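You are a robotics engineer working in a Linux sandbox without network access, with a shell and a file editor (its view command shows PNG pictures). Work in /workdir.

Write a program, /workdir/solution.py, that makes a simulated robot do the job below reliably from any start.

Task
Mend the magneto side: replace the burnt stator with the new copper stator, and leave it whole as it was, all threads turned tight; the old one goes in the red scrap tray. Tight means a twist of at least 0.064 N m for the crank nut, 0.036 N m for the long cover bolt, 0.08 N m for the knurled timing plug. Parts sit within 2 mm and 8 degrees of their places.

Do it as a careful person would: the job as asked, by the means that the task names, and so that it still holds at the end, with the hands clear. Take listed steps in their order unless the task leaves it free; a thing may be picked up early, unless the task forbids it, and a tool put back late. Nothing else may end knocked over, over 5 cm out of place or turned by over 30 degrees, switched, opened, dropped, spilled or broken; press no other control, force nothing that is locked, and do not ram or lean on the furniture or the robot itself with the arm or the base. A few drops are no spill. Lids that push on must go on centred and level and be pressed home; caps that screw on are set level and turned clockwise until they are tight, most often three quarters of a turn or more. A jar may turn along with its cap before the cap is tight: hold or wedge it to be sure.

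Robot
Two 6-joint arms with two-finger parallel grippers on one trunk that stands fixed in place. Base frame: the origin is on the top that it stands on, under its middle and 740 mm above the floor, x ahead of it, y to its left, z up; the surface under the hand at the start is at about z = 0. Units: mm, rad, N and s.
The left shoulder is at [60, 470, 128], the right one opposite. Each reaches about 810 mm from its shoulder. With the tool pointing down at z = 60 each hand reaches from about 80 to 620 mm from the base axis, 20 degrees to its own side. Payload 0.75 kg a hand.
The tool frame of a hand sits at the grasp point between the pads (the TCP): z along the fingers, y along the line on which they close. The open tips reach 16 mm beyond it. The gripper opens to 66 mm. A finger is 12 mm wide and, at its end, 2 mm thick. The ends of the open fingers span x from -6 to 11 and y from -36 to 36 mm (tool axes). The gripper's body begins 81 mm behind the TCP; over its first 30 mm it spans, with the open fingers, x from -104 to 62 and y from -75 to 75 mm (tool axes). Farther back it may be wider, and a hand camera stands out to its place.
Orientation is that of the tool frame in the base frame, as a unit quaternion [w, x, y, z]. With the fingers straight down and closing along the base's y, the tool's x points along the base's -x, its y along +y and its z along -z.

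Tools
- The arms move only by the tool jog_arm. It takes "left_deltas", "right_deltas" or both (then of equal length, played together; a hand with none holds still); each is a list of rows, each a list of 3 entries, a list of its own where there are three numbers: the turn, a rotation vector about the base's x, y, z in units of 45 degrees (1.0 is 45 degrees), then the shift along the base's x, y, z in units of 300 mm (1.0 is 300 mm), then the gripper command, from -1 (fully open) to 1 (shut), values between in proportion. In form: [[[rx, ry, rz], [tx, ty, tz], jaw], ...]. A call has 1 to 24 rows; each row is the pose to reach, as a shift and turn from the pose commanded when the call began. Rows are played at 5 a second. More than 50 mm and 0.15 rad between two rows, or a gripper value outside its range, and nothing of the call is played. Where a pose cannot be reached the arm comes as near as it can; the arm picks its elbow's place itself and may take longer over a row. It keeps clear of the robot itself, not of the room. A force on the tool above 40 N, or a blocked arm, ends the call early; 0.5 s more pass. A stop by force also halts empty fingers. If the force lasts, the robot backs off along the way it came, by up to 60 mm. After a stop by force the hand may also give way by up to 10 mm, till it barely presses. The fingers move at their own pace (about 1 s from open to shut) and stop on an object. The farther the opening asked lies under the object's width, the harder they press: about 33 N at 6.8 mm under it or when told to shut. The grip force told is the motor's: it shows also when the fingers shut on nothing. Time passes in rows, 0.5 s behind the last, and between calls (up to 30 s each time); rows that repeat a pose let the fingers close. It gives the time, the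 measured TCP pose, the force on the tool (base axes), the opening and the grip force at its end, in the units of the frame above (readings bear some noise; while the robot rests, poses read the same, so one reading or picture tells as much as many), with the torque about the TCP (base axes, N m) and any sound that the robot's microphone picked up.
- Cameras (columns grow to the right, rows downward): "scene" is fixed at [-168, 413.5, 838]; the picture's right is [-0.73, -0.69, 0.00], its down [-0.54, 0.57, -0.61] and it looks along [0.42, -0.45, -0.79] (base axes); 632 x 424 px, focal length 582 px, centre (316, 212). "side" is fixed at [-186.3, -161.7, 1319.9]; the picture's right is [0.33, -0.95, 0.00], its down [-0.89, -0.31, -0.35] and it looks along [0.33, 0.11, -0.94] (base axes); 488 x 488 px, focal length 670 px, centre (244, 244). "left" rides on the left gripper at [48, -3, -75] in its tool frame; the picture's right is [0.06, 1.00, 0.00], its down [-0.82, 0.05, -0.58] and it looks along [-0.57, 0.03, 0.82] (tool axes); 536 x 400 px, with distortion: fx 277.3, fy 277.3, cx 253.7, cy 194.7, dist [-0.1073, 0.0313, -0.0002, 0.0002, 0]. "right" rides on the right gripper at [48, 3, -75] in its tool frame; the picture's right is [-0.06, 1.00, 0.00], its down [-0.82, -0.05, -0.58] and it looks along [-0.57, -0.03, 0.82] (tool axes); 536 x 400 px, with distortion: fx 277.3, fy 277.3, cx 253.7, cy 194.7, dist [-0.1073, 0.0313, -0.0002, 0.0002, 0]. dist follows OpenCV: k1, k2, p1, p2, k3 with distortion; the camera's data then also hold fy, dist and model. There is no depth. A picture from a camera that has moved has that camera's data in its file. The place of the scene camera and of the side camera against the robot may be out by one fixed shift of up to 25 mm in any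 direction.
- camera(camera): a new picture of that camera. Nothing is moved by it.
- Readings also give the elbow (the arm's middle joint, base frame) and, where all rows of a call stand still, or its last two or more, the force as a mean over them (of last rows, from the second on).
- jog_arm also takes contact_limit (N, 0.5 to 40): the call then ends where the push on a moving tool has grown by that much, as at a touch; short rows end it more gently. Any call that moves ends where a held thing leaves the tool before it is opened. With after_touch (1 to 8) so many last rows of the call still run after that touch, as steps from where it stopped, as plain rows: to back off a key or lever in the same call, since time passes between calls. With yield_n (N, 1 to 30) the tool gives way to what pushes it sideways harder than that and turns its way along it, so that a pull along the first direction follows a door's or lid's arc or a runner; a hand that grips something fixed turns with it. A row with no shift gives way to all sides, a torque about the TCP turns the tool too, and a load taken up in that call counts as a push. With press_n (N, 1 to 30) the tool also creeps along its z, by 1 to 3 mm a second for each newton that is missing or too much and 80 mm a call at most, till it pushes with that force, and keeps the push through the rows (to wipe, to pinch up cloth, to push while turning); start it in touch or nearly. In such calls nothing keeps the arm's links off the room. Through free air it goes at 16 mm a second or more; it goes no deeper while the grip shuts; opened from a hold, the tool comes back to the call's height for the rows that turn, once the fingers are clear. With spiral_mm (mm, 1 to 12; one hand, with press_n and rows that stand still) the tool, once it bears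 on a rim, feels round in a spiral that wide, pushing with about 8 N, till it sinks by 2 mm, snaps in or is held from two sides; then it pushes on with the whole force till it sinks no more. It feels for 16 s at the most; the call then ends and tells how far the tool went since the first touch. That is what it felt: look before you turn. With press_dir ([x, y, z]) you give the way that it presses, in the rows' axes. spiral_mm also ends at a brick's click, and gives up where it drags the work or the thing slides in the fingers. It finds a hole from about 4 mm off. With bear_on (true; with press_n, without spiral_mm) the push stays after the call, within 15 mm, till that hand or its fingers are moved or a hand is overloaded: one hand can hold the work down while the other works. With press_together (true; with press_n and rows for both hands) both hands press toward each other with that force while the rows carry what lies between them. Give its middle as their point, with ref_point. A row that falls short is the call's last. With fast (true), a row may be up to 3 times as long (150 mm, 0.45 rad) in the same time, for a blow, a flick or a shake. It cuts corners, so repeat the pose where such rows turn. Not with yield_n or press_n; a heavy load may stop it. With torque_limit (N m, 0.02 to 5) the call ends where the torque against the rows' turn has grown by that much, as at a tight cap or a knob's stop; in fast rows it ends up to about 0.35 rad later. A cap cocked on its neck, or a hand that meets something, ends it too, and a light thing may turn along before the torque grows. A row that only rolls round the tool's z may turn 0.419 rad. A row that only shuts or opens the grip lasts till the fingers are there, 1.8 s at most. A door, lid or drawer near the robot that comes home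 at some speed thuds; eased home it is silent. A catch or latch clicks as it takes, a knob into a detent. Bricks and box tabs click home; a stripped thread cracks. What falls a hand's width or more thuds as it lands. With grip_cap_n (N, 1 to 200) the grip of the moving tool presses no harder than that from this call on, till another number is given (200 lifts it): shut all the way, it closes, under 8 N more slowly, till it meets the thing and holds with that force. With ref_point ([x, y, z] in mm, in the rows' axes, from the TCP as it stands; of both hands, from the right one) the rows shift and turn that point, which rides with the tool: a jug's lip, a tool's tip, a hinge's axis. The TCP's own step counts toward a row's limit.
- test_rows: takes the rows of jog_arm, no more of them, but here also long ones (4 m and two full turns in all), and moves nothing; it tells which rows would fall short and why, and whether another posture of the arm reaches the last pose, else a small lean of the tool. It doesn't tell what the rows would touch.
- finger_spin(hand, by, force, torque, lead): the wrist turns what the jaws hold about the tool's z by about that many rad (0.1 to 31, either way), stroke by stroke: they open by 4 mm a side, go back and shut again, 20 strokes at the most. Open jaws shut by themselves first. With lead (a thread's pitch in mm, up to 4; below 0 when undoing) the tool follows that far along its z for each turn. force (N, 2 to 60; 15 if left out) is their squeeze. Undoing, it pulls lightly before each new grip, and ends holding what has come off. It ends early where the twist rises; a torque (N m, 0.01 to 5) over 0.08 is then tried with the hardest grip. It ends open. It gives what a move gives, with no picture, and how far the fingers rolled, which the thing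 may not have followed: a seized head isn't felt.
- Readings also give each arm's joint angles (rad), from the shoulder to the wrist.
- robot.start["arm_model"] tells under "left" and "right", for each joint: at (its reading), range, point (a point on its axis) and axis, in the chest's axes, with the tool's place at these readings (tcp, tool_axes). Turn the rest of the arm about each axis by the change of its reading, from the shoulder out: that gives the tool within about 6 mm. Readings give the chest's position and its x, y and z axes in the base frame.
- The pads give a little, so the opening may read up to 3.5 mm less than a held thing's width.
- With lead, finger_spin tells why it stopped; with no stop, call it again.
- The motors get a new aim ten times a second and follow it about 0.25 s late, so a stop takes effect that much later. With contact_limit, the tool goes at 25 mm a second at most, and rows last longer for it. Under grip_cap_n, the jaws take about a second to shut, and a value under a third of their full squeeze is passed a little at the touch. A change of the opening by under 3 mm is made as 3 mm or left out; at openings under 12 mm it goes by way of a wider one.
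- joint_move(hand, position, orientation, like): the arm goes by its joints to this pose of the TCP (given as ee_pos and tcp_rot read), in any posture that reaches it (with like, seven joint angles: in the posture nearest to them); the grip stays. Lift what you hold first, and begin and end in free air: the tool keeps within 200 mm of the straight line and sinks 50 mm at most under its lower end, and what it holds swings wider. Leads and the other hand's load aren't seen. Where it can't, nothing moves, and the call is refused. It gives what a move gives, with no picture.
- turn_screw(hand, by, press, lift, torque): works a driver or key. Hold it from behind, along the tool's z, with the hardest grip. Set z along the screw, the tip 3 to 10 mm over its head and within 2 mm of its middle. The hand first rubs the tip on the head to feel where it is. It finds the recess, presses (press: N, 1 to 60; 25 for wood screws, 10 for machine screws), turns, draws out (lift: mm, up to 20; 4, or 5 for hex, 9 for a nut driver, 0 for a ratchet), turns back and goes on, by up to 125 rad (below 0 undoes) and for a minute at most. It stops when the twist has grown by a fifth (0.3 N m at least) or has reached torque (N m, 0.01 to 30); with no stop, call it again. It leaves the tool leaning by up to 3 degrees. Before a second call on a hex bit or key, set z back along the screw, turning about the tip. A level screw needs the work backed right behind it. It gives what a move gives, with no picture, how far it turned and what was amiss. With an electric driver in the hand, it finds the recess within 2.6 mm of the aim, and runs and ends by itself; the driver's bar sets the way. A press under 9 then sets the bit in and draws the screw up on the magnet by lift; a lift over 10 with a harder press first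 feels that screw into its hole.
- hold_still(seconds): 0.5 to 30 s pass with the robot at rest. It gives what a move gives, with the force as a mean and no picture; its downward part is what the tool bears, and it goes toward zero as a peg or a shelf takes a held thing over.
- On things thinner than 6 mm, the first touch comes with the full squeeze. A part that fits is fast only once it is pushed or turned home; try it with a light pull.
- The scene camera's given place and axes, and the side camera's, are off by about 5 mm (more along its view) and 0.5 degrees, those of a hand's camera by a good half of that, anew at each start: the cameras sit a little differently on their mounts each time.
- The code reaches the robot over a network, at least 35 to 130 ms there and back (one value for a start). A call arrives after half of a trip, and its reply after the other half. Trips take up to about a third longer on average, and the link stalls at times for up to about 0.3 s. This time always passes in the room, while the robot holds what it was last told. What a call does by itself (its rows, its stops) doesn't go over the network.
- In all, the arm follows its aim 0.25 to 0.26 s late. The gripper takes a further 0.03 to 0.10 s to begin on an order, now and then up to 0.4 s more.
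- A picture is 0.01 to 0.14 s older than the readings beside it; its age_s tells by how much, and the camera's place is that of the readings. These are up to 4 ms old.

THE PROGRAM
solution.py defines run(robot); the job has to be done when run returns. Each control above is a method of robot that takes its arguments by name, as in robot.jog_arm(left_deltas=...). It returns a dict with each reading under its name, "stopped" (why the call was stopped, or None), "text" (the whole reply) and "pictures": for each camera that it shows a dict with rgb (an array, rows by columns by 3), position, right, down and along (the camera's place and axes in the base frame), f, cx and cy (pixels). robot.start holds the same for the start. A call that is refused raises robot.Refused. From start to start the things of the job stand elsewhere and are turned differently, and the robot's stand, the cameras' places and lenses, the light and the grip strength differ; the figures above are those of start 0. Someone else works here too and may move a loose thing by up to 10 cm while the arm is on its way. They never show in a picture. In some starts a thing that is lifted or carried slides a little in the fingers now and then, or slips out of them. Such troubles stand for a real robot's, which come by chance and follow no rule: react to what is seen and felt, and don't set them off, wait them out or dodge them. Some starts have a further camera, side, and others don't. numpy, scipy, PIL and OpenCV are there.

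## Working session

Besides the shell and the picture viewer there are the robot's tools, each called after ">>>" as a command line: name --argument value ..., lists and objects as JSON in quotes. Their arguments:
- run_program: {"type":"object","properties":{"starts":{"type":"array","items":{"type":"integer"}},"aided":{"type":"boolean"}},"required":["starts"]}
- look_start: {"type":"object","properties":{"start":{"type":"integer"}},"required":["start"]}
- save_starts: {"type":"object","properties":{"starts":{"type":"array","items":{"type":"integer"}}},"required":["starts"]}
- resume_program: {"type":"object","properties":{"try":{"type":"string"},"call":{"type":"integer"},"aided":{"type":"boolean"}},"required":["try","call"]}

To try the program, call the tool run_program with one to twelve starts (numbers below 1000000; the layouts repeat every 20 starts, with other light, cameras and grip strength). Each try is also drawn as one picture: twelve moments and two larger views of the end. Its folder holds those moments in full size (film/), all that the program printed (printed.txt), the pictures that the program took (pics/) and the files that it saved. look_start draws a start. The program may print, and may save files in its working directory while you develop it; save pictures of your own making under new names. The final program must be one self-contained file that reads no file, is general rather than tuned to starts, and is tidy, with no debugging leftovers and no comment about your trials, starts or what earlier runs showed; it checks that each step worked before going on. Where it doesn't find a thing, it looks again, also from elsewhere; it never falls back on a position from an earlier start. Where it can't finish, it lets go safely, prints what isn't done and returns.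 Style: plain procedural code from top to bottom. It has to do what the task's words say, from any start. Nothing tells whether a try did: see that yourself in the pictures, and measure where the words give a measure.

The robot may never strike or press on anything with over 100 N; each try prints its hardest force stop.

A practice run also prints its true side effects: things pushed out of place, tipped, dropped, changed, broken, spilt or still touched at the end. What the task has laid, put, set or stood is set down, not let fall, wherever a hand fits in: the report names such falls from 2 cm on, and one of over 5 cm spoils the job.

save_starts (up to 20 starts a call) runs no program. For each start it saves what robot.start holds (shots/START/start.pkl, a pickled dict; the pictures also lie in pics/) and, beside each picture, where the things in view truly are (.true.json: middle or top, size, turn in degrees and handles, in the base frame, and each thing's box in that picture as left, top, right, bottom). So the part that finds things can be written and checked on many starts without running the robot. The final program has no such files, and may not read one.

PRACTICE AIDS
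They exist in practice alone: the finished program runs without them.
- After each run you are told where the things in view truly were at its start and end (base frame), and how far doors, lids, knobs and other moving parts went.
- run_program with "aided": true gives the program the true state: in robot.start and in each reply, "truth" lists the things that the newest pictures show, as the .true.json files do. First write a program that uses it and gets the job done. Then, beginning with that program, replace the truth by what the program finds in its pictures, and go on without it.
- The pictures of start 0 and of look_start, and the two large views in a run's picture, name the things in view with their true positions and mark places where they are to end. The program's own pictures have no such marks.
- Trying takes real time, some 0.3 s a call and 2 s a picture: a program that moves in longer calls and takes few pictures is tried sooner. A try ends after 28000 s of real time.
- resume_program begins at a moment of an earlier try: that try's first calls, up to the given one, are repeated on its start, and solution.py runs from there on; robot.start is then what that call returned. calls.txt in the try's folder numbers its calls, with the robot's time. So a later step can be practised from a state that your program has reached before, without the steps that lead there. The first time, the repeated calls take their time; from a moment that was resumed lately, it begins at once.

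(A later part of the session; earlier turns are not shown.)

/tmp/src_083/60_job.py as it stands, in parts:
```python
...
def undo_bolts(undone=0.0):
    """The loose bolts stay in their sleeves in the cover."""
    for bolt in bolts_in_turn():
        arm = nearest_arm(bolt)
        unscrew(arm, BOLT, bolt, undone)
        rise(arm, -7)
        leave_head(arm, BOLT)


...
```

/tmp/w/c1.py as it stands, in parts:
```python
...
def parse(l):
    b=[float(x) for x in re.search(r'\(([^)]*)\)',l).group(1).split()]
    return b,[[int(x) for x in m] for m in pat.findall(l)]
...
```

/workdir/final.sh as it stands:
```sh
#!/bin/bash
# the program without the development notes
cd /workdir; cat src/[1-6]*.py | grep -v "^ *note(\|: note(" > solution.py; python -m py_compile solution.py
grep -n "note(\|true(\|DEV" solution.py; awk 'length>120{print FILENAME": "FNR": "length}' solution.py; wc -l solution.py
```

```bash
cd /workdir && awk -F'[][ ]' '$2>=440 && $2<=520' runs/080_start549/log.txt | cut -c1-200 | head -30; grep -c "heard: pop" runs/08[04]_*/log.txt | tr '\n' ' '; sed -n '/^def pick_up/,/^def /p;/^def lift_off/,/^def /p' src/50_parts.py; grep -n "^def " src/50_parts.py
```

```text
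[440 771] lifted flywheel [  3.56  -1.97 161.08] T[1, -2, 135] y0 t0
[448 784] down flywheel 1.1 T[256, 294, 19] y0 t0
[451 787] == put the burnt stator in the scrap tray
[456 798] tray [-42.71 246.63   0.  ] 0.95 T[-44, 247, 11] y11 t0
[460 805] sight left 14 205 0.98 [0.1  0.57 0.01] [ 0.02 -0.1   0.01]
[470 823] shut burnt stator 57.5 [-2.2  -5.11 79.02] T[0, 0, 66] y0 t0
[471 824] heard: pop
[473 827] STOP stopped in row 5 (left hand): the force on the tool passed its limit at 54 N (the readings are from after the 
[474 828] LOST the burnt stator left the fingers [  0.    -5.34 109.53] T[0, 0, 67] y-1 t0
[481 837]  guess burnt stator [-0.64  0.17 60.48] -120.6 t 1 0.87 0.87 187 True
[481 837]  guess burnt stator [-0.65  0.17 60.46] -120.6 t 1 0.87 0.87 187 True
[481 837] found burnt stator [-0.64  0.17 60.48] -120.6 t 1 T[0, 0, 67] y-1 t0
[481 837]  grip [ 0.02 -0.   -1.  ] -1 0.0
[484 848]  again [ 0.68 -0.12  0.07] -120.5 t 0 0.83 0.83
[487 850]  again [ 0.38 -0.5  -0.22] -120.6 t 1 0.73 0.71
[489 857] shut burnt stator 56.6 [-3.12 -3.45 80.08] T[0, 0, 67] y-1 t0
[490 857]  hold burnt stator [ 0.11  0.38 -0.3 ] [ 0.13 -0.15  0.43] 0.72 0.64 T[0, 0, 67] y-1 t0
[493 861] lifted burnt stator [ -2.    -4.23 137.89] T[1, -1, 125] y-1 t1
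[497 869] tray [-38.71 246.63   0.  ] 0.35 T[-44, 247, 11] y11 t0
[503 876] down burnt stator 0.5 T[-43, 247, 12] y121 t1
[508 881]  guess burnt stator [-43.89 250.28   4.02] -118.6 t 0 0.83 0.83 179 True
[508 881] == fit the copper stator
[516 897] sight right 7 132 1.0 [-0.39  0.   -0.09] [ 0.03 -0.08  0.03]
[520 903]  guess copper stator [-161.33 -306.33   -0.18] 1.3 t 0 0.79 0.79 170 True
[520 903] found copper stator [-161.33 -306.33   -0.18] 1.3 t 0 T[-161, -306, 8] y1 t0
[520 903]  grip [-0.    0.17 -0.98] -179 0.0
runs/080_start2039/log.txt:1 runs/080_start539/log.txt:1 runs/080_start544/log.txt:1 runs/080_start545/log.txt:1 runs/080_start549/log.txt:1 runs/080_start553/log.txt:1 runs/080_start554/log.txt:1 runs/080_start559/log.txt:1 runs/084_start2045/log.txt:1 runs/084_start560/log.txt:1 runs/084_start561/log.txt:1 runs/084_start562/log.txt:1 runs/084_start563/log.txt:1 runs/084_start565/log.txt:1 runs/084_start567/log.txt:1 runs/084_start568/log.txt:1 runs/084_start571/log.txt:1 runs/084_start573/log.txt:1 def lift_off(arm):
    """Draw the held part straight up until it is clear of the crank."""
    part, (p, R) = arm.held, pose(arm)
    clear = clear_height(part, R)
    for z in (p[2] + 16, p[2] + 30, clear, clear):
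        height = pose(arm)[0][2]
        if height < clear - 3:
            glide(arm, p * FLAT + min(z, clear) * UP, R, part.pace if height < p[2] + 13 else 12)
    note('lifted', part.name, pose(arm)[0], true(part.name))
    if pose(arm)[0][2] < clear - 8:
        raise Stuck(f'the {part.name} does not come off')
    part.mounted = False


def draw_back(arm):
def pick_up(arm, part, goal):
    """One try at gripping a part, wherever it is. False if it is out of sight or reach."""
    if part.mounted:
        grip_mounted(arm, part, goal)
        return True
    if not find(arm, part):
        return False
    if part.small and world.parts.flywheel.mounted and span(part.t) < 67 and part.t[2] < 75:
        return False
    if part.name == 'cover' and np.linalg.norm(part.t - part.seat) < 3:
        # It has dropped back, and its bolts may have caught in their threads.
        undo_bolts(BOLT.length - 1)
        part.mounted = True
        return True
    grip_loose(arm, part, goal)
    if arm.held:
        check_hold(arm, not part.fallen)
    return True


def dig_out(part, put_back):
3:def grips(contact, pad, headings, leans=(0,)):
9:def attitudes(tilts, spins=(0,)):
14:def make_part(name, outline, **facts):
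30:def make_parts():
57:def poles(degrees):
68:def along_ribs(shot, R, t, within, step):
78:def coppery(shot, R, t):
85:def fit_outline(shot, part, R, t, spread, ranges=(6, 4, 3, 2, 2)):
94:def fit_part(shot, part, R, t, spread, ranges=(6, 4, 3, 2, 2)):
103:def leeway(part, shift):
110:def examine(shot, part, guess):
132:def other_parts(part):
136:def could_lie(part, t, level):
146:def beside_case(shot, part, t):
151:def spot_part(shot, part, places, fallen):
169:def take_overviews():
175:def changes(part):
197:def sightings(arm, part):
216:def find(arm, part):
228:def is_seated(arm, part):
242:def tool_at(grip, R, t, height=0.0):
247:def awkwardness(arm, part, p, R):
258:def choose_grip(arm, part, places):
269:def tumbled(part):
273:def righting_grips(nut):
280:def shut_on(arm, part, grip):
290:def release(arm, width):
301:def grip_mounted(arm, part, goal):
321:def grip_loose(arm, part, goal):
356:def check_hold(arm, supported):
375:def lift_off(arm):
389:def draw_back(arm):
395:def set_down(arm, place, R=np.eye(3)):
409:def turn_over(arm, nut):
417:def pick_up(arm, part, goal):
437:def dig_out(part, put_back):
449:def handle(arm, part, goal, deliver):
484:def put_aside(part):
489:def thread_on(arm, part, guided, rest, slack, axes=np.eye(3)):
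```

```bash
cd /workdir && sed -i 's/        rise(arm, -7)/        rise(arm, -4.5)/' src/60_job.py && ./final.sh && diff solution.py /tmp/final_083.py; cp solution.py /tmp/final_085.py; echo ---; grep -n -i "open(\|pickle\|truth\|\.json\|import " solution.py; echo ---; grep -n -i '#.*\(start [0-9]\|trial\|earlier\|debug\|todo\)\|""".*\(start [0-9]\|trial\|earlier\|debug\|todo\)' solution.py; echo ---; grep -n "print(" solution.py; python -m pyflakes solution.py 2>&1 | head; python - <<'E'
import ast,re
s=open('/workdir/solution.py').read(); t=ast.parse(s)
names=[n.name for n in t.body if isinstance(n,ast.FunctionDef)]
for n in t.body:
    if isinstance(n,ast.Assign):
        for x in n.targets: names+= [y.id for y in ast.walk(x) if isinstance(y,ast.Name)]
print('unused:',[n for n in names if len(re.findall(r'\b'+n+r'\b',s))<2 and n!='run'])
E
```

```text
1948 solution.py
1753c1753
<         rise(arm, -4.5)
---
>         rise(arm, -7)
---
10:from itertools import permutations, product
11:from types import SimpleNamespace as Record
13:import cv2
14:import numpy as np
---
---
1542:            print(f'Trying again, because {trouble}.')
1941:        print('The stator is replaced and the engine is whole again.')
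1943:        print(f'Stopped because {trouble}. Not done:', '; '.join(name for name, _ in steps[done:]))
1948:        print(f'The hands are not clear, because {trouble}.')
python3.13: No module named pyflakes
unused: []
```

>>> run_program --starts '[2050,2051,2052,2053,2054,2055,2056,2057,2058,2059]'

```text
start 2050: the program ran to its end; ended at 1543 s after 947 calls; force stops 0; side effects: none; picture: runs/085_start2050/film.png
truly, at the start (base frame, mm): small sprocket middle [270.0, -172.0, 69.0], turned -90.0 degrees; domed magneto cover middle [244.0, -31.0, 94.0], turned -90.0 degrees; neutral switch middle [200.0, -165.0, 64.0], turned -90.0 degrees; copper stator middle [198.0, -254.0, 9.0], turned 174.0 degrees; sprocket collar middle [270.0, -172.0, 81.0], turned -90.0 degrees; long cover bolt middle [316.0, -78.0, 88.0], turned -90.0 degrees; long cover bolt middle [242.0, 40.0, 88.0], turned -90.0 degrees; long cover bolt middle [177.0, -82.0, 88.0], turned -90.0 degrees; knurled timing plug middle [245.0, -40.0, 130.0], turned -90.0 degrees; mag scrap top [165.0, 220.0, 4.0], turned -85.0 degrees; leaflet middle [501.0, -140.0, 133.0], turned -102.0 degrees; red scrap tray middle [165.0, 220.0, 11.0], turned -85.0 degrees
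truly, at the end (base frame, mm): small sprocket middle [270.0, -172.0, 69.0], turned -90.0 degrees; domed magneto cover middle [243.0, -32.0, 94.0], turned -90.0 degrees; neutral switch middle [200.0, -165.0, 64.0], turned -90.0 degrees; copper stator middle [245.0, -40.0, 66.0], turned -90.0 degrees; sprocket collar middle [270.0, -172.0, 81.0], turned -90.0 degrees; long cover bolt middle [316.0, -78.0, 88.0], turned 89.0 degrees; long cover bolt middle [242.0, 40.0, 88.0], turned 82.0 degrees; long cover bolt middle [177.0, -82.0, 88.0], turned 93.0 degrees; knurled timing plug middle [244.0, -40.0, 130.0], turned -90.0 degrees; burnt stator middle [160.0, 218.0, 12.0], turned -90.0 degrees; mag scrap top [165.0, 220.0, 4.0], turned -85.0 degrees; red scrap tray middle [165.0, 220.0, 11.0], turned -85.0 degrees
The stator is replaced and the engine is whole again.

start 2051: the program ran to its end; ended at 1702 s after 1049 calls; force stops 0; side effects: none; picture: runs/085_start2051/film.png
truly, at the start (base frame, mm): small sprocket middle [220.0, -122.0, 69.0], turned -90.0 degrees; domed magneto cover middle [194.0, 19.0, 94.0], turned -90.0 degrees; neutral switch middle [150.0, -115.0, 64.0], turned -90.0 degrees; copper stator middle [113.0, -267.0, 8.0], turned -42.0 degrees; sprocket collar middle [220.0, -122.0, 81.0], turned -90.0 degrees; long cover bolt middle [266.0, -28.0, 88.0], turned -90.0 degrees; long cover bolt middle [192.0, 90.0, 88.0], turned -90.0 degrees; long cover bolt middle [127.0, -32.0, 88.0], turned -90.0 degrees; knurled timing plug middle [195.0, 10.0, 130.0], turned -90.0 degrees; mag scrap top [116.0, 236.0, 4.0], turned -104.0 degrees; leaflet middle [449.0, 65.0, 133.0], turned -86.0 degrees; red scrap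 tray middle [116.0, 236.0, 11.0], turned -104.0 degrees
truly, at the end (base frame, mm): small sprocket middle [220.0, -122.0, 69.0], turned -90.0 degrees; domed magneto cover middle [195.0, 19.0, 94.0], turned -90.0 degrees; neutral switch middle [150.0, -115.0, 64.0], turned -90.0 degrees; copper stator middle [195.0, 10.0, 66.0], turned -90.0 degrees; sprocket collar middle [220.0, -122.0, 81.0], turned -90.0 degrees; long cover bolt middle [266.0, -28.0, 88.0], turned 97.0 degrees; long cover bolt middle [192.0, 90.0, 88.0], turned 87.0 degrees; long cover bolt middle [127.0, -32.0, 88.0], turned 156.0 degrees; knurled timing plug middle [196.0, 11.0, 130.0], turned -90.0 degrees; burnt stator middle [125.0, 230.0, 12.0], turned -99.0 degrees; mag scrap top [115.0, 236.0, 4.0], turned -104.0 degrees; red scrap tray middle [115.0, 236.0, 11.0], turned -104.0 degrees
The stator is replaced and the engine is whole again.

start 2052: the program ran to its end; ended at 1593 s after 939 calls; force stops 0; side effects: none; picture: runs/085_start2052/film.png
truly, at the start (base frame, mm): small sprocket middle [270.0, -172.0, 69.0], turned -90.0 degrees; domed magneto cover middle [244.0, -31.0, 94.0], turned -90.0 degrees; neutral switch middle [200.0, -165.0, 64.0], turned -90.0 degrees; copper stator middle [77.0, -273.0, 8.0], turned -135.0 degrees; sprocket collar middle [270.0, -172.0, 81.0], turned -90.0 degrees; long cover bolt middle [316.0, -77.0, 88.0], turned -90.0 degrees; long cover bolt middle [242.0, 40.0, 88.0], turned -90.0 degrees; long cover bolt middle [177.0, -82.0, 88.0], turned -90.0 degrees; knurled timing plug middle [245.0, -40.0, 130.0], turned -90.0 degrees; mag scrap top [218.0, 167.0, 4.0], turned -70.0 degrees; red scrap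 tray middle [218.0, 167.0, 11.0], turned -70.0 degrees; leaflet middle [543.0, -57.0, 133.0], turned -94.0 degrees
truly, at the end (base frame, mm): small sprocket middle [270.0, -172.0, 69.0], turned -90.0 degrees; domed magneto cover middle [245.0, -32.0, 94.0], turned -90.0 degrees; neutral switch middle [200.0, -165.0, 64.0], turned -90.0 degrees; copper stator middle [245.0, -40.0, 66.0], turned -90.0 degrees; sprocket collar middle [270.0, -172.0, 81.0], turned -90.0 degrees; long cover bolt middle [316.0, -77.0, 88.0], turned 69.0 degrees; long cover bolt middle [242.0, 40.0, 88.0], turned 78.0 degrees; long cover bolt middle [177.0, -82.0, 88.0], turned 91.0 degrees; knurled timing plug middle [245.0, -40.0, 130.0], turned -90.0 degrees; burnt stator middle [213.0, 167.0, 12.0], turned -91.0 degrees; mag scrap top [218.0, 167.0, 4.0], turned -70.0 degrees; red scrap tray middle [218.0, 167.0, 11.0], turned -70.0 degrees
The stator is replaced and the engine is whole again.

start 2053: the program ran to its end; ended at 1763 s after 1100 calls; force stops 0; side effects: none; picture: runs/085_start2053/film.png
truly, at the start (base frame, mm): small sprocket middle [220.0, -122.0, 69.0], turned -90.0 degrees; domed magneto cover middle [194.0, 19.0, 94.0], turned -90.0 degrees; neutral switch middle [150.0, -115.0, 64.0], turned -90.0 degrees; copper stator middle [138.0, -290.0, 8.0], turned -44.0 degrees; sprocket collar middle [220.0, -122.0, 81.0], turned -90.0 degrees; long cover bolt middle [266.0, -28.0, 88.0], turned -90.0 degrees; long cover bolt middle [192.0, 90.0, 88.0], turned -90.0 degrees; long cover bolt middle [127.0, -32.0, 88.0], turned -90.0 degrees; knurled timing plug middle [195.0, 10.0, 130.0], turned -90.0 degrees; mag scrap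 top [283.0, 243.0, 4.0], turned -87.0 degrees; leaflet middle [444.0, -108.0, 133.0], turned -77.0 degrees; red scrap tray middle [283.0, 243.0, 11.0], turned -87.0 degrees
truly, at the end (base frame, mm): small sprocket middle [220.0, -122.0, 69.0], turned -90.0 degrees; domed magneto cover middle [193.0, 19.0, 94.0], turned -90.0 degrees; neutral switch middle [150.0, -115.0, 64.0], turned -90.0 degrees; copper stator middle [195.0, 10.0, 66.0], turned -90.0 degrees; sprocket collar middle [220.0, -122.0, 81.0], turned -90.0 degrees; long cover bolt middle [266.0, -28.0, 88.0], turned 107.0 degrees; long cover bolt middle [309.0, 125.0, 5.0], turned 29.0 degrees; long cover bolt middle [127.0, -32.0, 88.0], turned -107.0 degrees; knurled timing plug middle [194.0, 10.0, 130.0], turned -89.0 degrees; burnt stator middle [290.0, 242.0, 12.0], turned -88.0 degrees; mag scrap top [283.0, 243.0, 4.0], turned -87.0 degrees; red scrap tray middle [283.0, 243.0, 11.0], turned -87.0 degrees
Trying again, because the cover does not sit in its place.
Stopped because the fingers do not find the cover bolt. Not done: tighten the cover bolts; tighten the timing plug

start 2054: the program ran to its end; ended at 1813 s after 1118 calls; force stops 0; side effects: none; picture: runs/085_start2054/film.png
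truly, at the start (base frame, mm): small sprocket middle [270.0, -72.0, 69.0], turned -90.0 degrees; domed magneto cover middle [244.0, 69.0, 94.0], turned -90.0 degrees; neutral switch middle [200.0, -65.0, 64.0], turned -90.0 degrees; copper stator middle [122.0, -193.0, 8.0], turned -21.0 degrees; sprocket collar middle [270.0, -72.0, 81.0], turned -90.0 degrees; long cover bolt middle [316.0, 23.0, 88.0], turned -90.0 degrees; long cover bolt middle [242.0, 140.0, 88.0], turned -90.0 degrees; long cover bolt middle [177.0, 18.0, 88.0], turned -90.0 degrees; knurled timing plug middle [245.0, 60.0, 130.0], turned -90.0 degrees; mag scrap top [189.0, 297.0, 4.0], turned -72.0 degrees; leaflet middle [494.0, 51.0, 133.0], turned -94.0 degrees; red scrap tray middle [189.0, 297.0, 11.0], turned -72.0 degrees
truly, at the end (base frame, mm): small sprocket middle [270.0, -72.0, 69.0], turned -90.0 degrees; domed magneto cover middle [245.0, 68.0, 94.0], turned -90.0 degrees; neutral switch middle [200.0, -65.0, 64.0], turned -90.0 degrees; copper stator middle [245.0, 60.0, 66.0], turned -90.0 degrees; sprocket collar middle [270.0, -72.0, 81.0], turned -90.0 degrees; long cover bolt middle [316.0, 23.0, 88.0], turned 85.0 degrees; long cover bolt middle [242.0, 140.0, 88.0], turned 52.0 degrees; long cover bolt middle [177.0, 18.0, 88.0], turned 32.0 degrees; knurled timing plug middle [246.0, 60.0, 130.0], turned -90.0 degrees; burnt stator middle [188.0, 296.0, 12.0], turned -92.0 degrees; mag scrap top [189.0, 297.0, 4.0], turned -72.0 degrees; red scrap tray middle [189.0, 297.0, 11.0], turned -72.0 degrees
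Trying again, because the crank nut does not go into its place as it is held.
The stator is replaced and the engine is whole again.

start 2055: the program ran to its end; ended at 1610 s after 959 calls; force stops 0; side effects: none; picture: runs/085_start2055/film.png
truly, at the start (base frame, mm): small sprocket middle [220.0, -72.0, 69.0], turned -90.0 degrees; domed magneto cover middle [194.0, 69.0, 94.0], turned -90.0 degrees; neutral switch middle [150.0, -65.0, 64.0], turned -90.0 degrees; copper stator middle [99.0, -218.0, 8.0], turned 17.0 degrees; sprocket collar middle [220.0, -72.0, 81.0], turned -90.0 degrees; long cover bolt middle [266.0, 22.0, 88.0], turned -90.0 degrees; long cover bolt middle [192.0, 140.0, 88.0], turned -90.0 degrees; long cover bolt middle [127.0, 18.0, 88.0], turned -90.0 degrees; knurled timing plug middle [195.0, 60.0, 130.0], turned -90.0 degrees; mag scrap top [223.0, 324.0, 4.0], turned -96.0 degrees; red scrap tray middle [223.0, 324.0, 11.0], turned -96.0 degrees; leaflet middle [402.0, 12.0, 133.0], turned -86.0 degrees
truly, at the end (base frame, mm): small sprocket middle [220.0, -72.0, 69.0], turned -90.0 degrees; domed magneto cover middle [194.0, 69.0, 94.0], turned -90.0 degrees; neutral switch middle [150.0, -65.0, 64.0], turned -90.0 degrees; copper stator middle [195.0, 60.0, 66.0], turned -90.0 degrees; sprocket collar middle [220.0, -72.0, 81.0], turned -90.0 degrees; long cover bolt middle [266.0, 22.0, 88.0], turned 85.0 degrees; long cover bolt middle [192.0, 140.0, 88.0], turned 60.0 degrees; long cover bolt middle [127.0, 18.0, 88.0], turned 157.0 degrees; knurled timing plug middle [195.0, 60.0, 130.0], turned -90.0 degrees; burnt stator middle [227.0, 321.0, 12.0], turned -90.0 degrees; mag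 scrap top [223.0, 324.0, 4.0], turned -96.0 degrees; red scrap tray middle [223.0, 324.0, 11.0], turned -96.0 degrees
The stator is replaced and the engine is whole again.

start 2056: the program ran to its end; ended at 2053 s after 1254 calls; force stops 1, the hardest at 55 N; side effects: none; picture: runs/085_start2056/film.png
truly, at the start (base frame, mm): small sprocket middle [270.0, -72.0, 69.0], turned -90.0 degrees; domed magneto cover middle [244.0, 69.0, 94.0], turned -90.0 degrees; neutral switch middle [200.0, -65.0, 64.0], turned -90.0 degrees; copper stator middle [61.0, -233.0, 8.0], turned 158.0 degrees; sprocket collar middle [270.0, -72.0, 81.0], turned -90.0 degrees; long cover bolt middle [316.0, 22.0, 88.0], turned -90.0 degrees; long cover bolt middle [242.0, 140.0, 88.0], turned -90.0 degrees; long cover bolt middle [177.0, 18.0, 88.0], turned -90.0 degrees; knurled timing plug middle [245.0, 60.0, 130.0], turned -90.0 degrees; mag scrap top [210.0, 274.0, 4.0], turned -95.0 degrees; leaflet middle [513.0, -98.0, 133.0], turned -88.0 degrees; red scrap tray middle [210.0, 274.0, 11.0], turned -95.0 degrees
truly, at the end (base frame, mm): small sprocket middle [270.0, -72.0, 69.0], turned -90.0 degrees; domed magneto cover middle [244.0, 69.0, 94.0], turned -90.0 degrees; neutral switch middle [200.0, -65.0, 64.0], turned -90.0 degrees; copper stator middle [245.0, 60.0, 66.0], turned -90.0 degrees; sprocket collar middle [270.0, -72.0, 81.0], turned -90.0 degrees; long cover bolt middle [316.0, 22.0, 88.0], turned -172.0 degrees; long cover bolt middle [242.0, 140.0, 88.0], turned -31.0 degrees; long cover bolt middle [177.0, 18.0, 88.0], turned 113.0 degrees; knurled timing plug middle [244.0, 60.0, 130.0], turned -90.0 degrees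; burnt stator middle [211.0, 269.0, 12.0], turned -89.0 degrees; mag scrap top [210.0, 274.0, 4.0], turned -95.0 degrees; red scrap tray middle [210.0, 274.0, 11.0], turned -95.0 degrees
Trying again, because the cover left the fingers.
Trying again, because the copper stator left the fingers.
The stator is replaced and the engine is whole again.

start 2057: the program ran to its end; ended at 965 s after 513 calls; force stops 0; side effects: none; picture: runs/085_start2057/film.png
truly, at the start (base frame, mm): small sprocket middle [220.0, -172.0, 69.0], turned -90.0 degrees; domed magneto cover middle [194.0, -31.0, 94.0], turned -90.0 degrees; neutral switch middle [150.0, -165.0, 64.0], turned -90.0 degrees; copper stator middle [97.0, -286.0, 8.0], turned 107.0 degrees; sprocket collar middle [220.0, -172.0, 81.0], turned -90.0 degrees; long cover bolt middle [266.0, -77.0, 88.0], turned -90.0 degrees; long cover bolt middle [192.0, 40.0, 88.0], turned -90.0 degrees; long cover bolt middle [127.0, -82.0, 88.0], turned -90.0 degrees; knurled timing plug middle [195.0, -40.0, 130.0], turned -90.0 degrees; mag scrap top [205.0, 167.0, 4.0], turned -91.0 degrees; leaflet middle [442.0, -168.0, 133.0], turned -81.0 degrees; red scrap tray middle [205.0, 167.0, 11.0], turned -91.0 degrees
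truly, at the end (base frame, mm): small flywheel middle [-20.0, -255.0, 19.0], turned -90.0 degrees; thick washer middle [-86.0, -182.0, 12.0], turned 20.0 degrees; small sprocket middle [220.0, -172.0, 69.0], turned -90.0 degrees; domed magneto cover middle [372.0, -498.0, 34.0], turned -90.0 degrees; neutral switch middle [150.0, -165.0, 64.0], turned -90.0 degrees; copper stator middle [97.0, -286.0, 8.0], turned 107.0 degrees; pick-up coil middle [253.0, -40.0, 64.0], turned -90.0 degrees; sprocket collar middle [220.0, -172.0, 81.0], turned -90.0 degrees; crank nut middle [202.0, -279.0, 6.0], turned -30.0 degrees; long cover bolt middle [444.0, -545.0, 37.0], turned 99.0 degrees; long cover bolt middle [370.0, -427.0, 37.0], turned 84.0 degrees; long cover bolt middle [305.0, -550.0, 37.0], turned 117.0 degrees; knurled timing plug middle [373.0, -507.0, 70.0], turned -90.0 degrees; burnt stator middle [195.0, -40.0, 66.0], turned -90.0 degrees; mag scrap top [205.0, 167.0, 4.0], turned -91.0 degrees; leaflet middle [442.0, -168.0, 133.0], turned -81.0 degrees
Trying again, because the washer left the fingers.
Stopped because the washer was not found. Not done: take off the washer; take off the flywheel; put the burnt stator in the scrap tray; fit the copper stator; refit the flywheel; refit the washer; refit and tighten the crank nut; refit the cover; tighten the cover bolts; tighten the timing plug

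start 2058: the program ran to its end; ended at 1735 s after 1033 calls; force stops 0; side effects: none; picture: runs/085_start2058/film.png
truly, at the start (base frame, mm): small sprocket middle [220.0, -122.0, 69.0], turned -90.0 degrees; domed magneto cover middle [194.0, 19.0, 94.0], turned -90.0 degrees; neutral switch middle [150.0, -115.0, 64.0], turned -90.0 degrees; copper stator middle [83.0, -246.0, 8.0], turned -126.0 degrees; sprocket collar middle [220.0, -122.0, 81.0], turned -90.0 degrees; long cover bolt middle [266.0, -27.0, 88.0], turned -90.0 degrees; long cover bolt middle [192.0, 90.0, 88.0], turned -90.0 degrees; long cover bolt middle [127.0, -32.0, 88.0], turned -90.0 degrees; knurled timing plug middle [195.0, 10.0, 130.0], turned -90.0 degrees; mag scrap top [161.0, 241.0, 4.0], turned -109.0 degrees; leaflet middle [483.0, 63.0, 133.0], turned -98.0 degrees; red scrap tray middle [161.0, 241.0, 11.0], turned -109.0 degrees
truly, at the end (base frame, mm): small sprocket middle [220.0, -122.0, 69.0], turned -90.0 degrees; domed magneto cover middle [195.0, 19.0, 94.0], turned -90.0 degrees; neutral switch middle [150.0, -115.0, 64.0], turned -90.0 degrees; copper stator middle [195.0, 10.0, 66.0], turned -89.0 degrees; sprocket collar middle [220.0, -122.0, 81.0], turned -90.0 degrees; long cover bolt middle [266.0, -27.0, 88.0], turned 93.0 degrees; long cover bolt middle [192.0, 90.0, 88.0], turned 97.0 degrees; long cover bolt middle [127.0, -32.0, 88.0], turned -80.0 degrees; knurled timing plug middle [196.0, 10.0, 130.0], turned -90.0 degrees; burnt stator middle [162.0, 240.0, 12.0], turned -90.0 degrees; mag scrap top [161.0, 240.0, 4.0], turned -109.0 degrees; red scrap tray middle [161.0, 240.0, 11.0], turned -109.0 degrees
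Trying again, because the flywheel left the fingers.
The stator is replaced and the engine is whole again.

start 2059: the program ran to its end; ended at 1644 s after 967 calls; force stops 1, the hardest at 42 N; side effects: none; picture: runs/085_start2059/film.png
truly, at the start (base frame, mm): small sprocket middle [220.0, -122.0, 69.0], turned -90.0 degrees; domed magneto cover middle [194.0, 19.0, 94.0], turned -90.0 degrees; neutral switch middle [150.0, -115.0, 64.0], turned -90.0 degrees; copper stator middle [91.0, -296.0, 8.0], turned 107.0 degrees; sprocket collar middle [220.0, -122.0, 81.0], turned -90.0 degrees; long cover bolt middle [266.0, -27.0, 88.0], turned -90.0 degrees; long cover bolt middle [192.0, 90.0, 88.0], turned -90.0 degrees; long cover bolt middle [127.0, -32.0, 88.0], turned -90.0 degrees; knurled timing plug middle [195.0, 10.0, 130.0], turned -90.0 degrees; mag scrap top [169.0, 278.0, 4.0], turned -76.0 degrees; leaflet middle [479.0, -59.0, 133.0], turned -95.0 degrees; red scrap tray middle [169.0, 278.0, 11.0], turned -76.0 degrees
truly, at the end (base frame, mm): small sprocket middle [220.0, -122.0, 69.0], turned -90.0 degrees; domed magneto cover middle [194.0, 18.0, 94.0], turned -90.0 degrees; neutral switch middle [150.0, -115.0, 64.0], turned -90.0 degrees; copper stator middle [195.0, 10.0, 66.0], turned -90.0 degrees; sprocket collar middle [220.0, -122.0, 81.0], turned -90.0 degrees; long cover bolt middle [266.0, -27.0, 88.0], turned 35.0 degrees; long cover bolt middle [192.0, 90.0, 88.0], turned 0.0 degrees; long cover bolt middle [127.0, -32.0, 88.0], turned -87.0 degrees; knurled timing plug middle [195.0, 9.0, 130.0], turned -90.0 degrees; burnt stator middle [169.0, 277.0, 12.0], turned -91.0 degrees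; mag scrap top [169.0, 278.0, 4.0], turned -76.0 degrees; red scrap tray middle [169.0, 278.0, 11.0], turned -76.0 degrees
The stator is replaced and the engine is whole again.
```

```bash
cd /workdir; ls runs/085_start2053/pics | grep png | tail -32 | tr '\n' ' '; echo; ls runs/085_start2057/pics | grep png | tail -40 | tr '\n' ' '; cat /tmp/w/ms.py; cat /tmp/w/al.py; cat dev/switch.py
```

```text
610_left.png 613_left.png 616_left.png 622_left.png 626_left.png 648_left.png 654_left.png 658_left.png 663_left.png 671_left.png 702_left.png 706_left.png 709_left.png 715_left.png 796_left.png 799_left.png 803_left.png 806_left.png 811_left.png 821_left.png 826_left.png 829_left.png 834_left.png 845_left.png 865_left.png 868_left.png 876_left.png 882_left.png 888_left.png 911_left.png 917_right.png 996_right.png 
421_right.png 423_right.png 426_right.png 428_right.png 432_right.png 435_right.png 438_right.png 441_right.png 444_right.png 448_right.png 450_right.png 453_right.png 460_right.png 462_right.png 466_right.png 471_right.png 473_right.png 476_right.png 480_right.png 482_right.png 486_right.png 489_right.png 491_right.png 494_right.png 496_right.png 498_right.png 500_right.png 504_right.png 530_right.png 532_right.png 535_right.png 538_right.png 541_right.png 544_right.png 547_right.png 550_right.png 552_right.png 557_right.png 560_right.png 562_right.png import sys,glob,cv2,numpy as np
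# ms.py out run cols width n...
out,run,cols,w=sys.argv[1],sys.argv[2],int(sys.argv[3]),int(sys.argv[4]); ims=[]
for n in sys.argv[5:]:
    f=[f for f in glob.glob(f'/workdir/runs/{run}/pics/{int(n):03d}_*.png')][0]
    im=cv2.imread(f); im=cv2.resize(im,(w,w*400//536),interpolation=cv2.INTER_AREA); cv2.putText(im,n,(3,14),0,0.5,(0,255,255),1); ims.append(im)
while len(ims)%cols: ims.append(ims[0]*0)
cv2.imwrite(out,np.vstack([np.hstack(ims[i:i+cols]) for i in range(0,len(ims),cols)]))
import os; os.environ['OMP_NUM_THREADS']='1'; os.environ['OPENBLAS_NUM_THREADS']='1'
import sys, pickle, numpy as np
np.set_printoptions(precision=1, suppress=True)
run=sys.argv[1]; G={}; exec(compile(open(f'/workdir/runs/{run}/solution.py').read(), run, 'exec'), G)
class End(BaseException): pass
S={}
class R:
    Refused=type('Refused',(Exception,),{})
    def __init__(s): s.f=open(f'/workdir/runs/{run}/rec.pkl','rb'); s.start=pickle.load(s.f)[2]; S['c']=[np.array(t['centre'])*[1,1,0] for t in s.start['truth'] if 'plug' in t['name']][0]
    def __getattr__(s,n):
        def f(**k):
            m,_,r=pickle.load(s.f); assert m==n
            G['DEV'].last=r; S['t']=r.get('truth',S.get('t'))
            if 'refused' in r: raise s.Refused()
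            return r
        return f
def note(*a):
    if a[0]==' rests' and a[1]=='cover':
        arm=G['world'].arm; g=arm.held.grip; p,Rt=G['pose'](arm); A=Rt@g.R.T; t=p-A@g.p
        b=np.array([np.array(x['centre'])-S['c'] for x in S['t'] if 'bolt' in x['name']]); B=np.array(G['BOLTS'])
        d=np.array([b[np.argmin(np.linalg.norm((b-x)[:,:2],axis=1))]-x for x in B]) if len(b)==3 else np.zeros((3,3))
        yaw=np.mean([np.cross(x,e)[2] for x,e in zip(B,d)])/6400*57.3
        print(run[-9:], 'believed', t-[0,0,60], G['turn_vector'](A)*57.3, 'true', d.mean(0)-[0,0,88], 'yaw %.1f'%yaw, 'q6 %.1f'%arm.q[5]); raise End
G['note']=note; G['true']=lambda n:''; G['print']=lambda *a:None
try: G['real_run'](R())
except End: pass
"""usage: switch.py RUN CALL 'statements': replay RUN with its own program up to CALL, then go on with the present source"""
import sys,glob
run,n,todo=sys.argv[1],int(sys.argv[2]),sys.argv[3]
old=open(f'/workdir/runs/{run}/solution.py').read(); old=old[:old.rindex('RESUME = ')]
new=''.join(open(f).read() for f in sorted(glob.glob('/workdir/src/[1-6]*.py'))).replace('world = Record()\n','').replace('def run(robot):','def new_run(robot):')
open('/workdir/solution.py','w').write(old+f'''
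RESUME = ({run!r}, {n})
NEW = {new!r}
class Switch(BaseException): pass
old_call = call
def call(control, **k):
    r = old_call(control, **k)
    if DEV.calls == {n}: raise Switch()
    return r
def run(robot):
    DEV.out = open('log.txt', 'w')
    try:
        try: real_run(DevRobot(robot, RESUME))
        except Switch: pass
        exec(NEW, globals())
        for name, part in vars(make_parts()).items():
            mine = getattr(world.parts, name)
            for key, value in vars(part).items():
                if key not in ('R', 't', 'mounted', 'placed', 'fallen', 'grip', 'failed'): setattr(mine, key, value)
        note('SWITCH')
        exec({todo!r}, globals())
        note('DONE')
    except SystemExit: pass
    except Exception as e: note('CRASH', repr(e), [(f.name, f.lineno) for f in traceback.extract_tb(e.__traceback__)]); print('CRASH', repr(e))
''')
```

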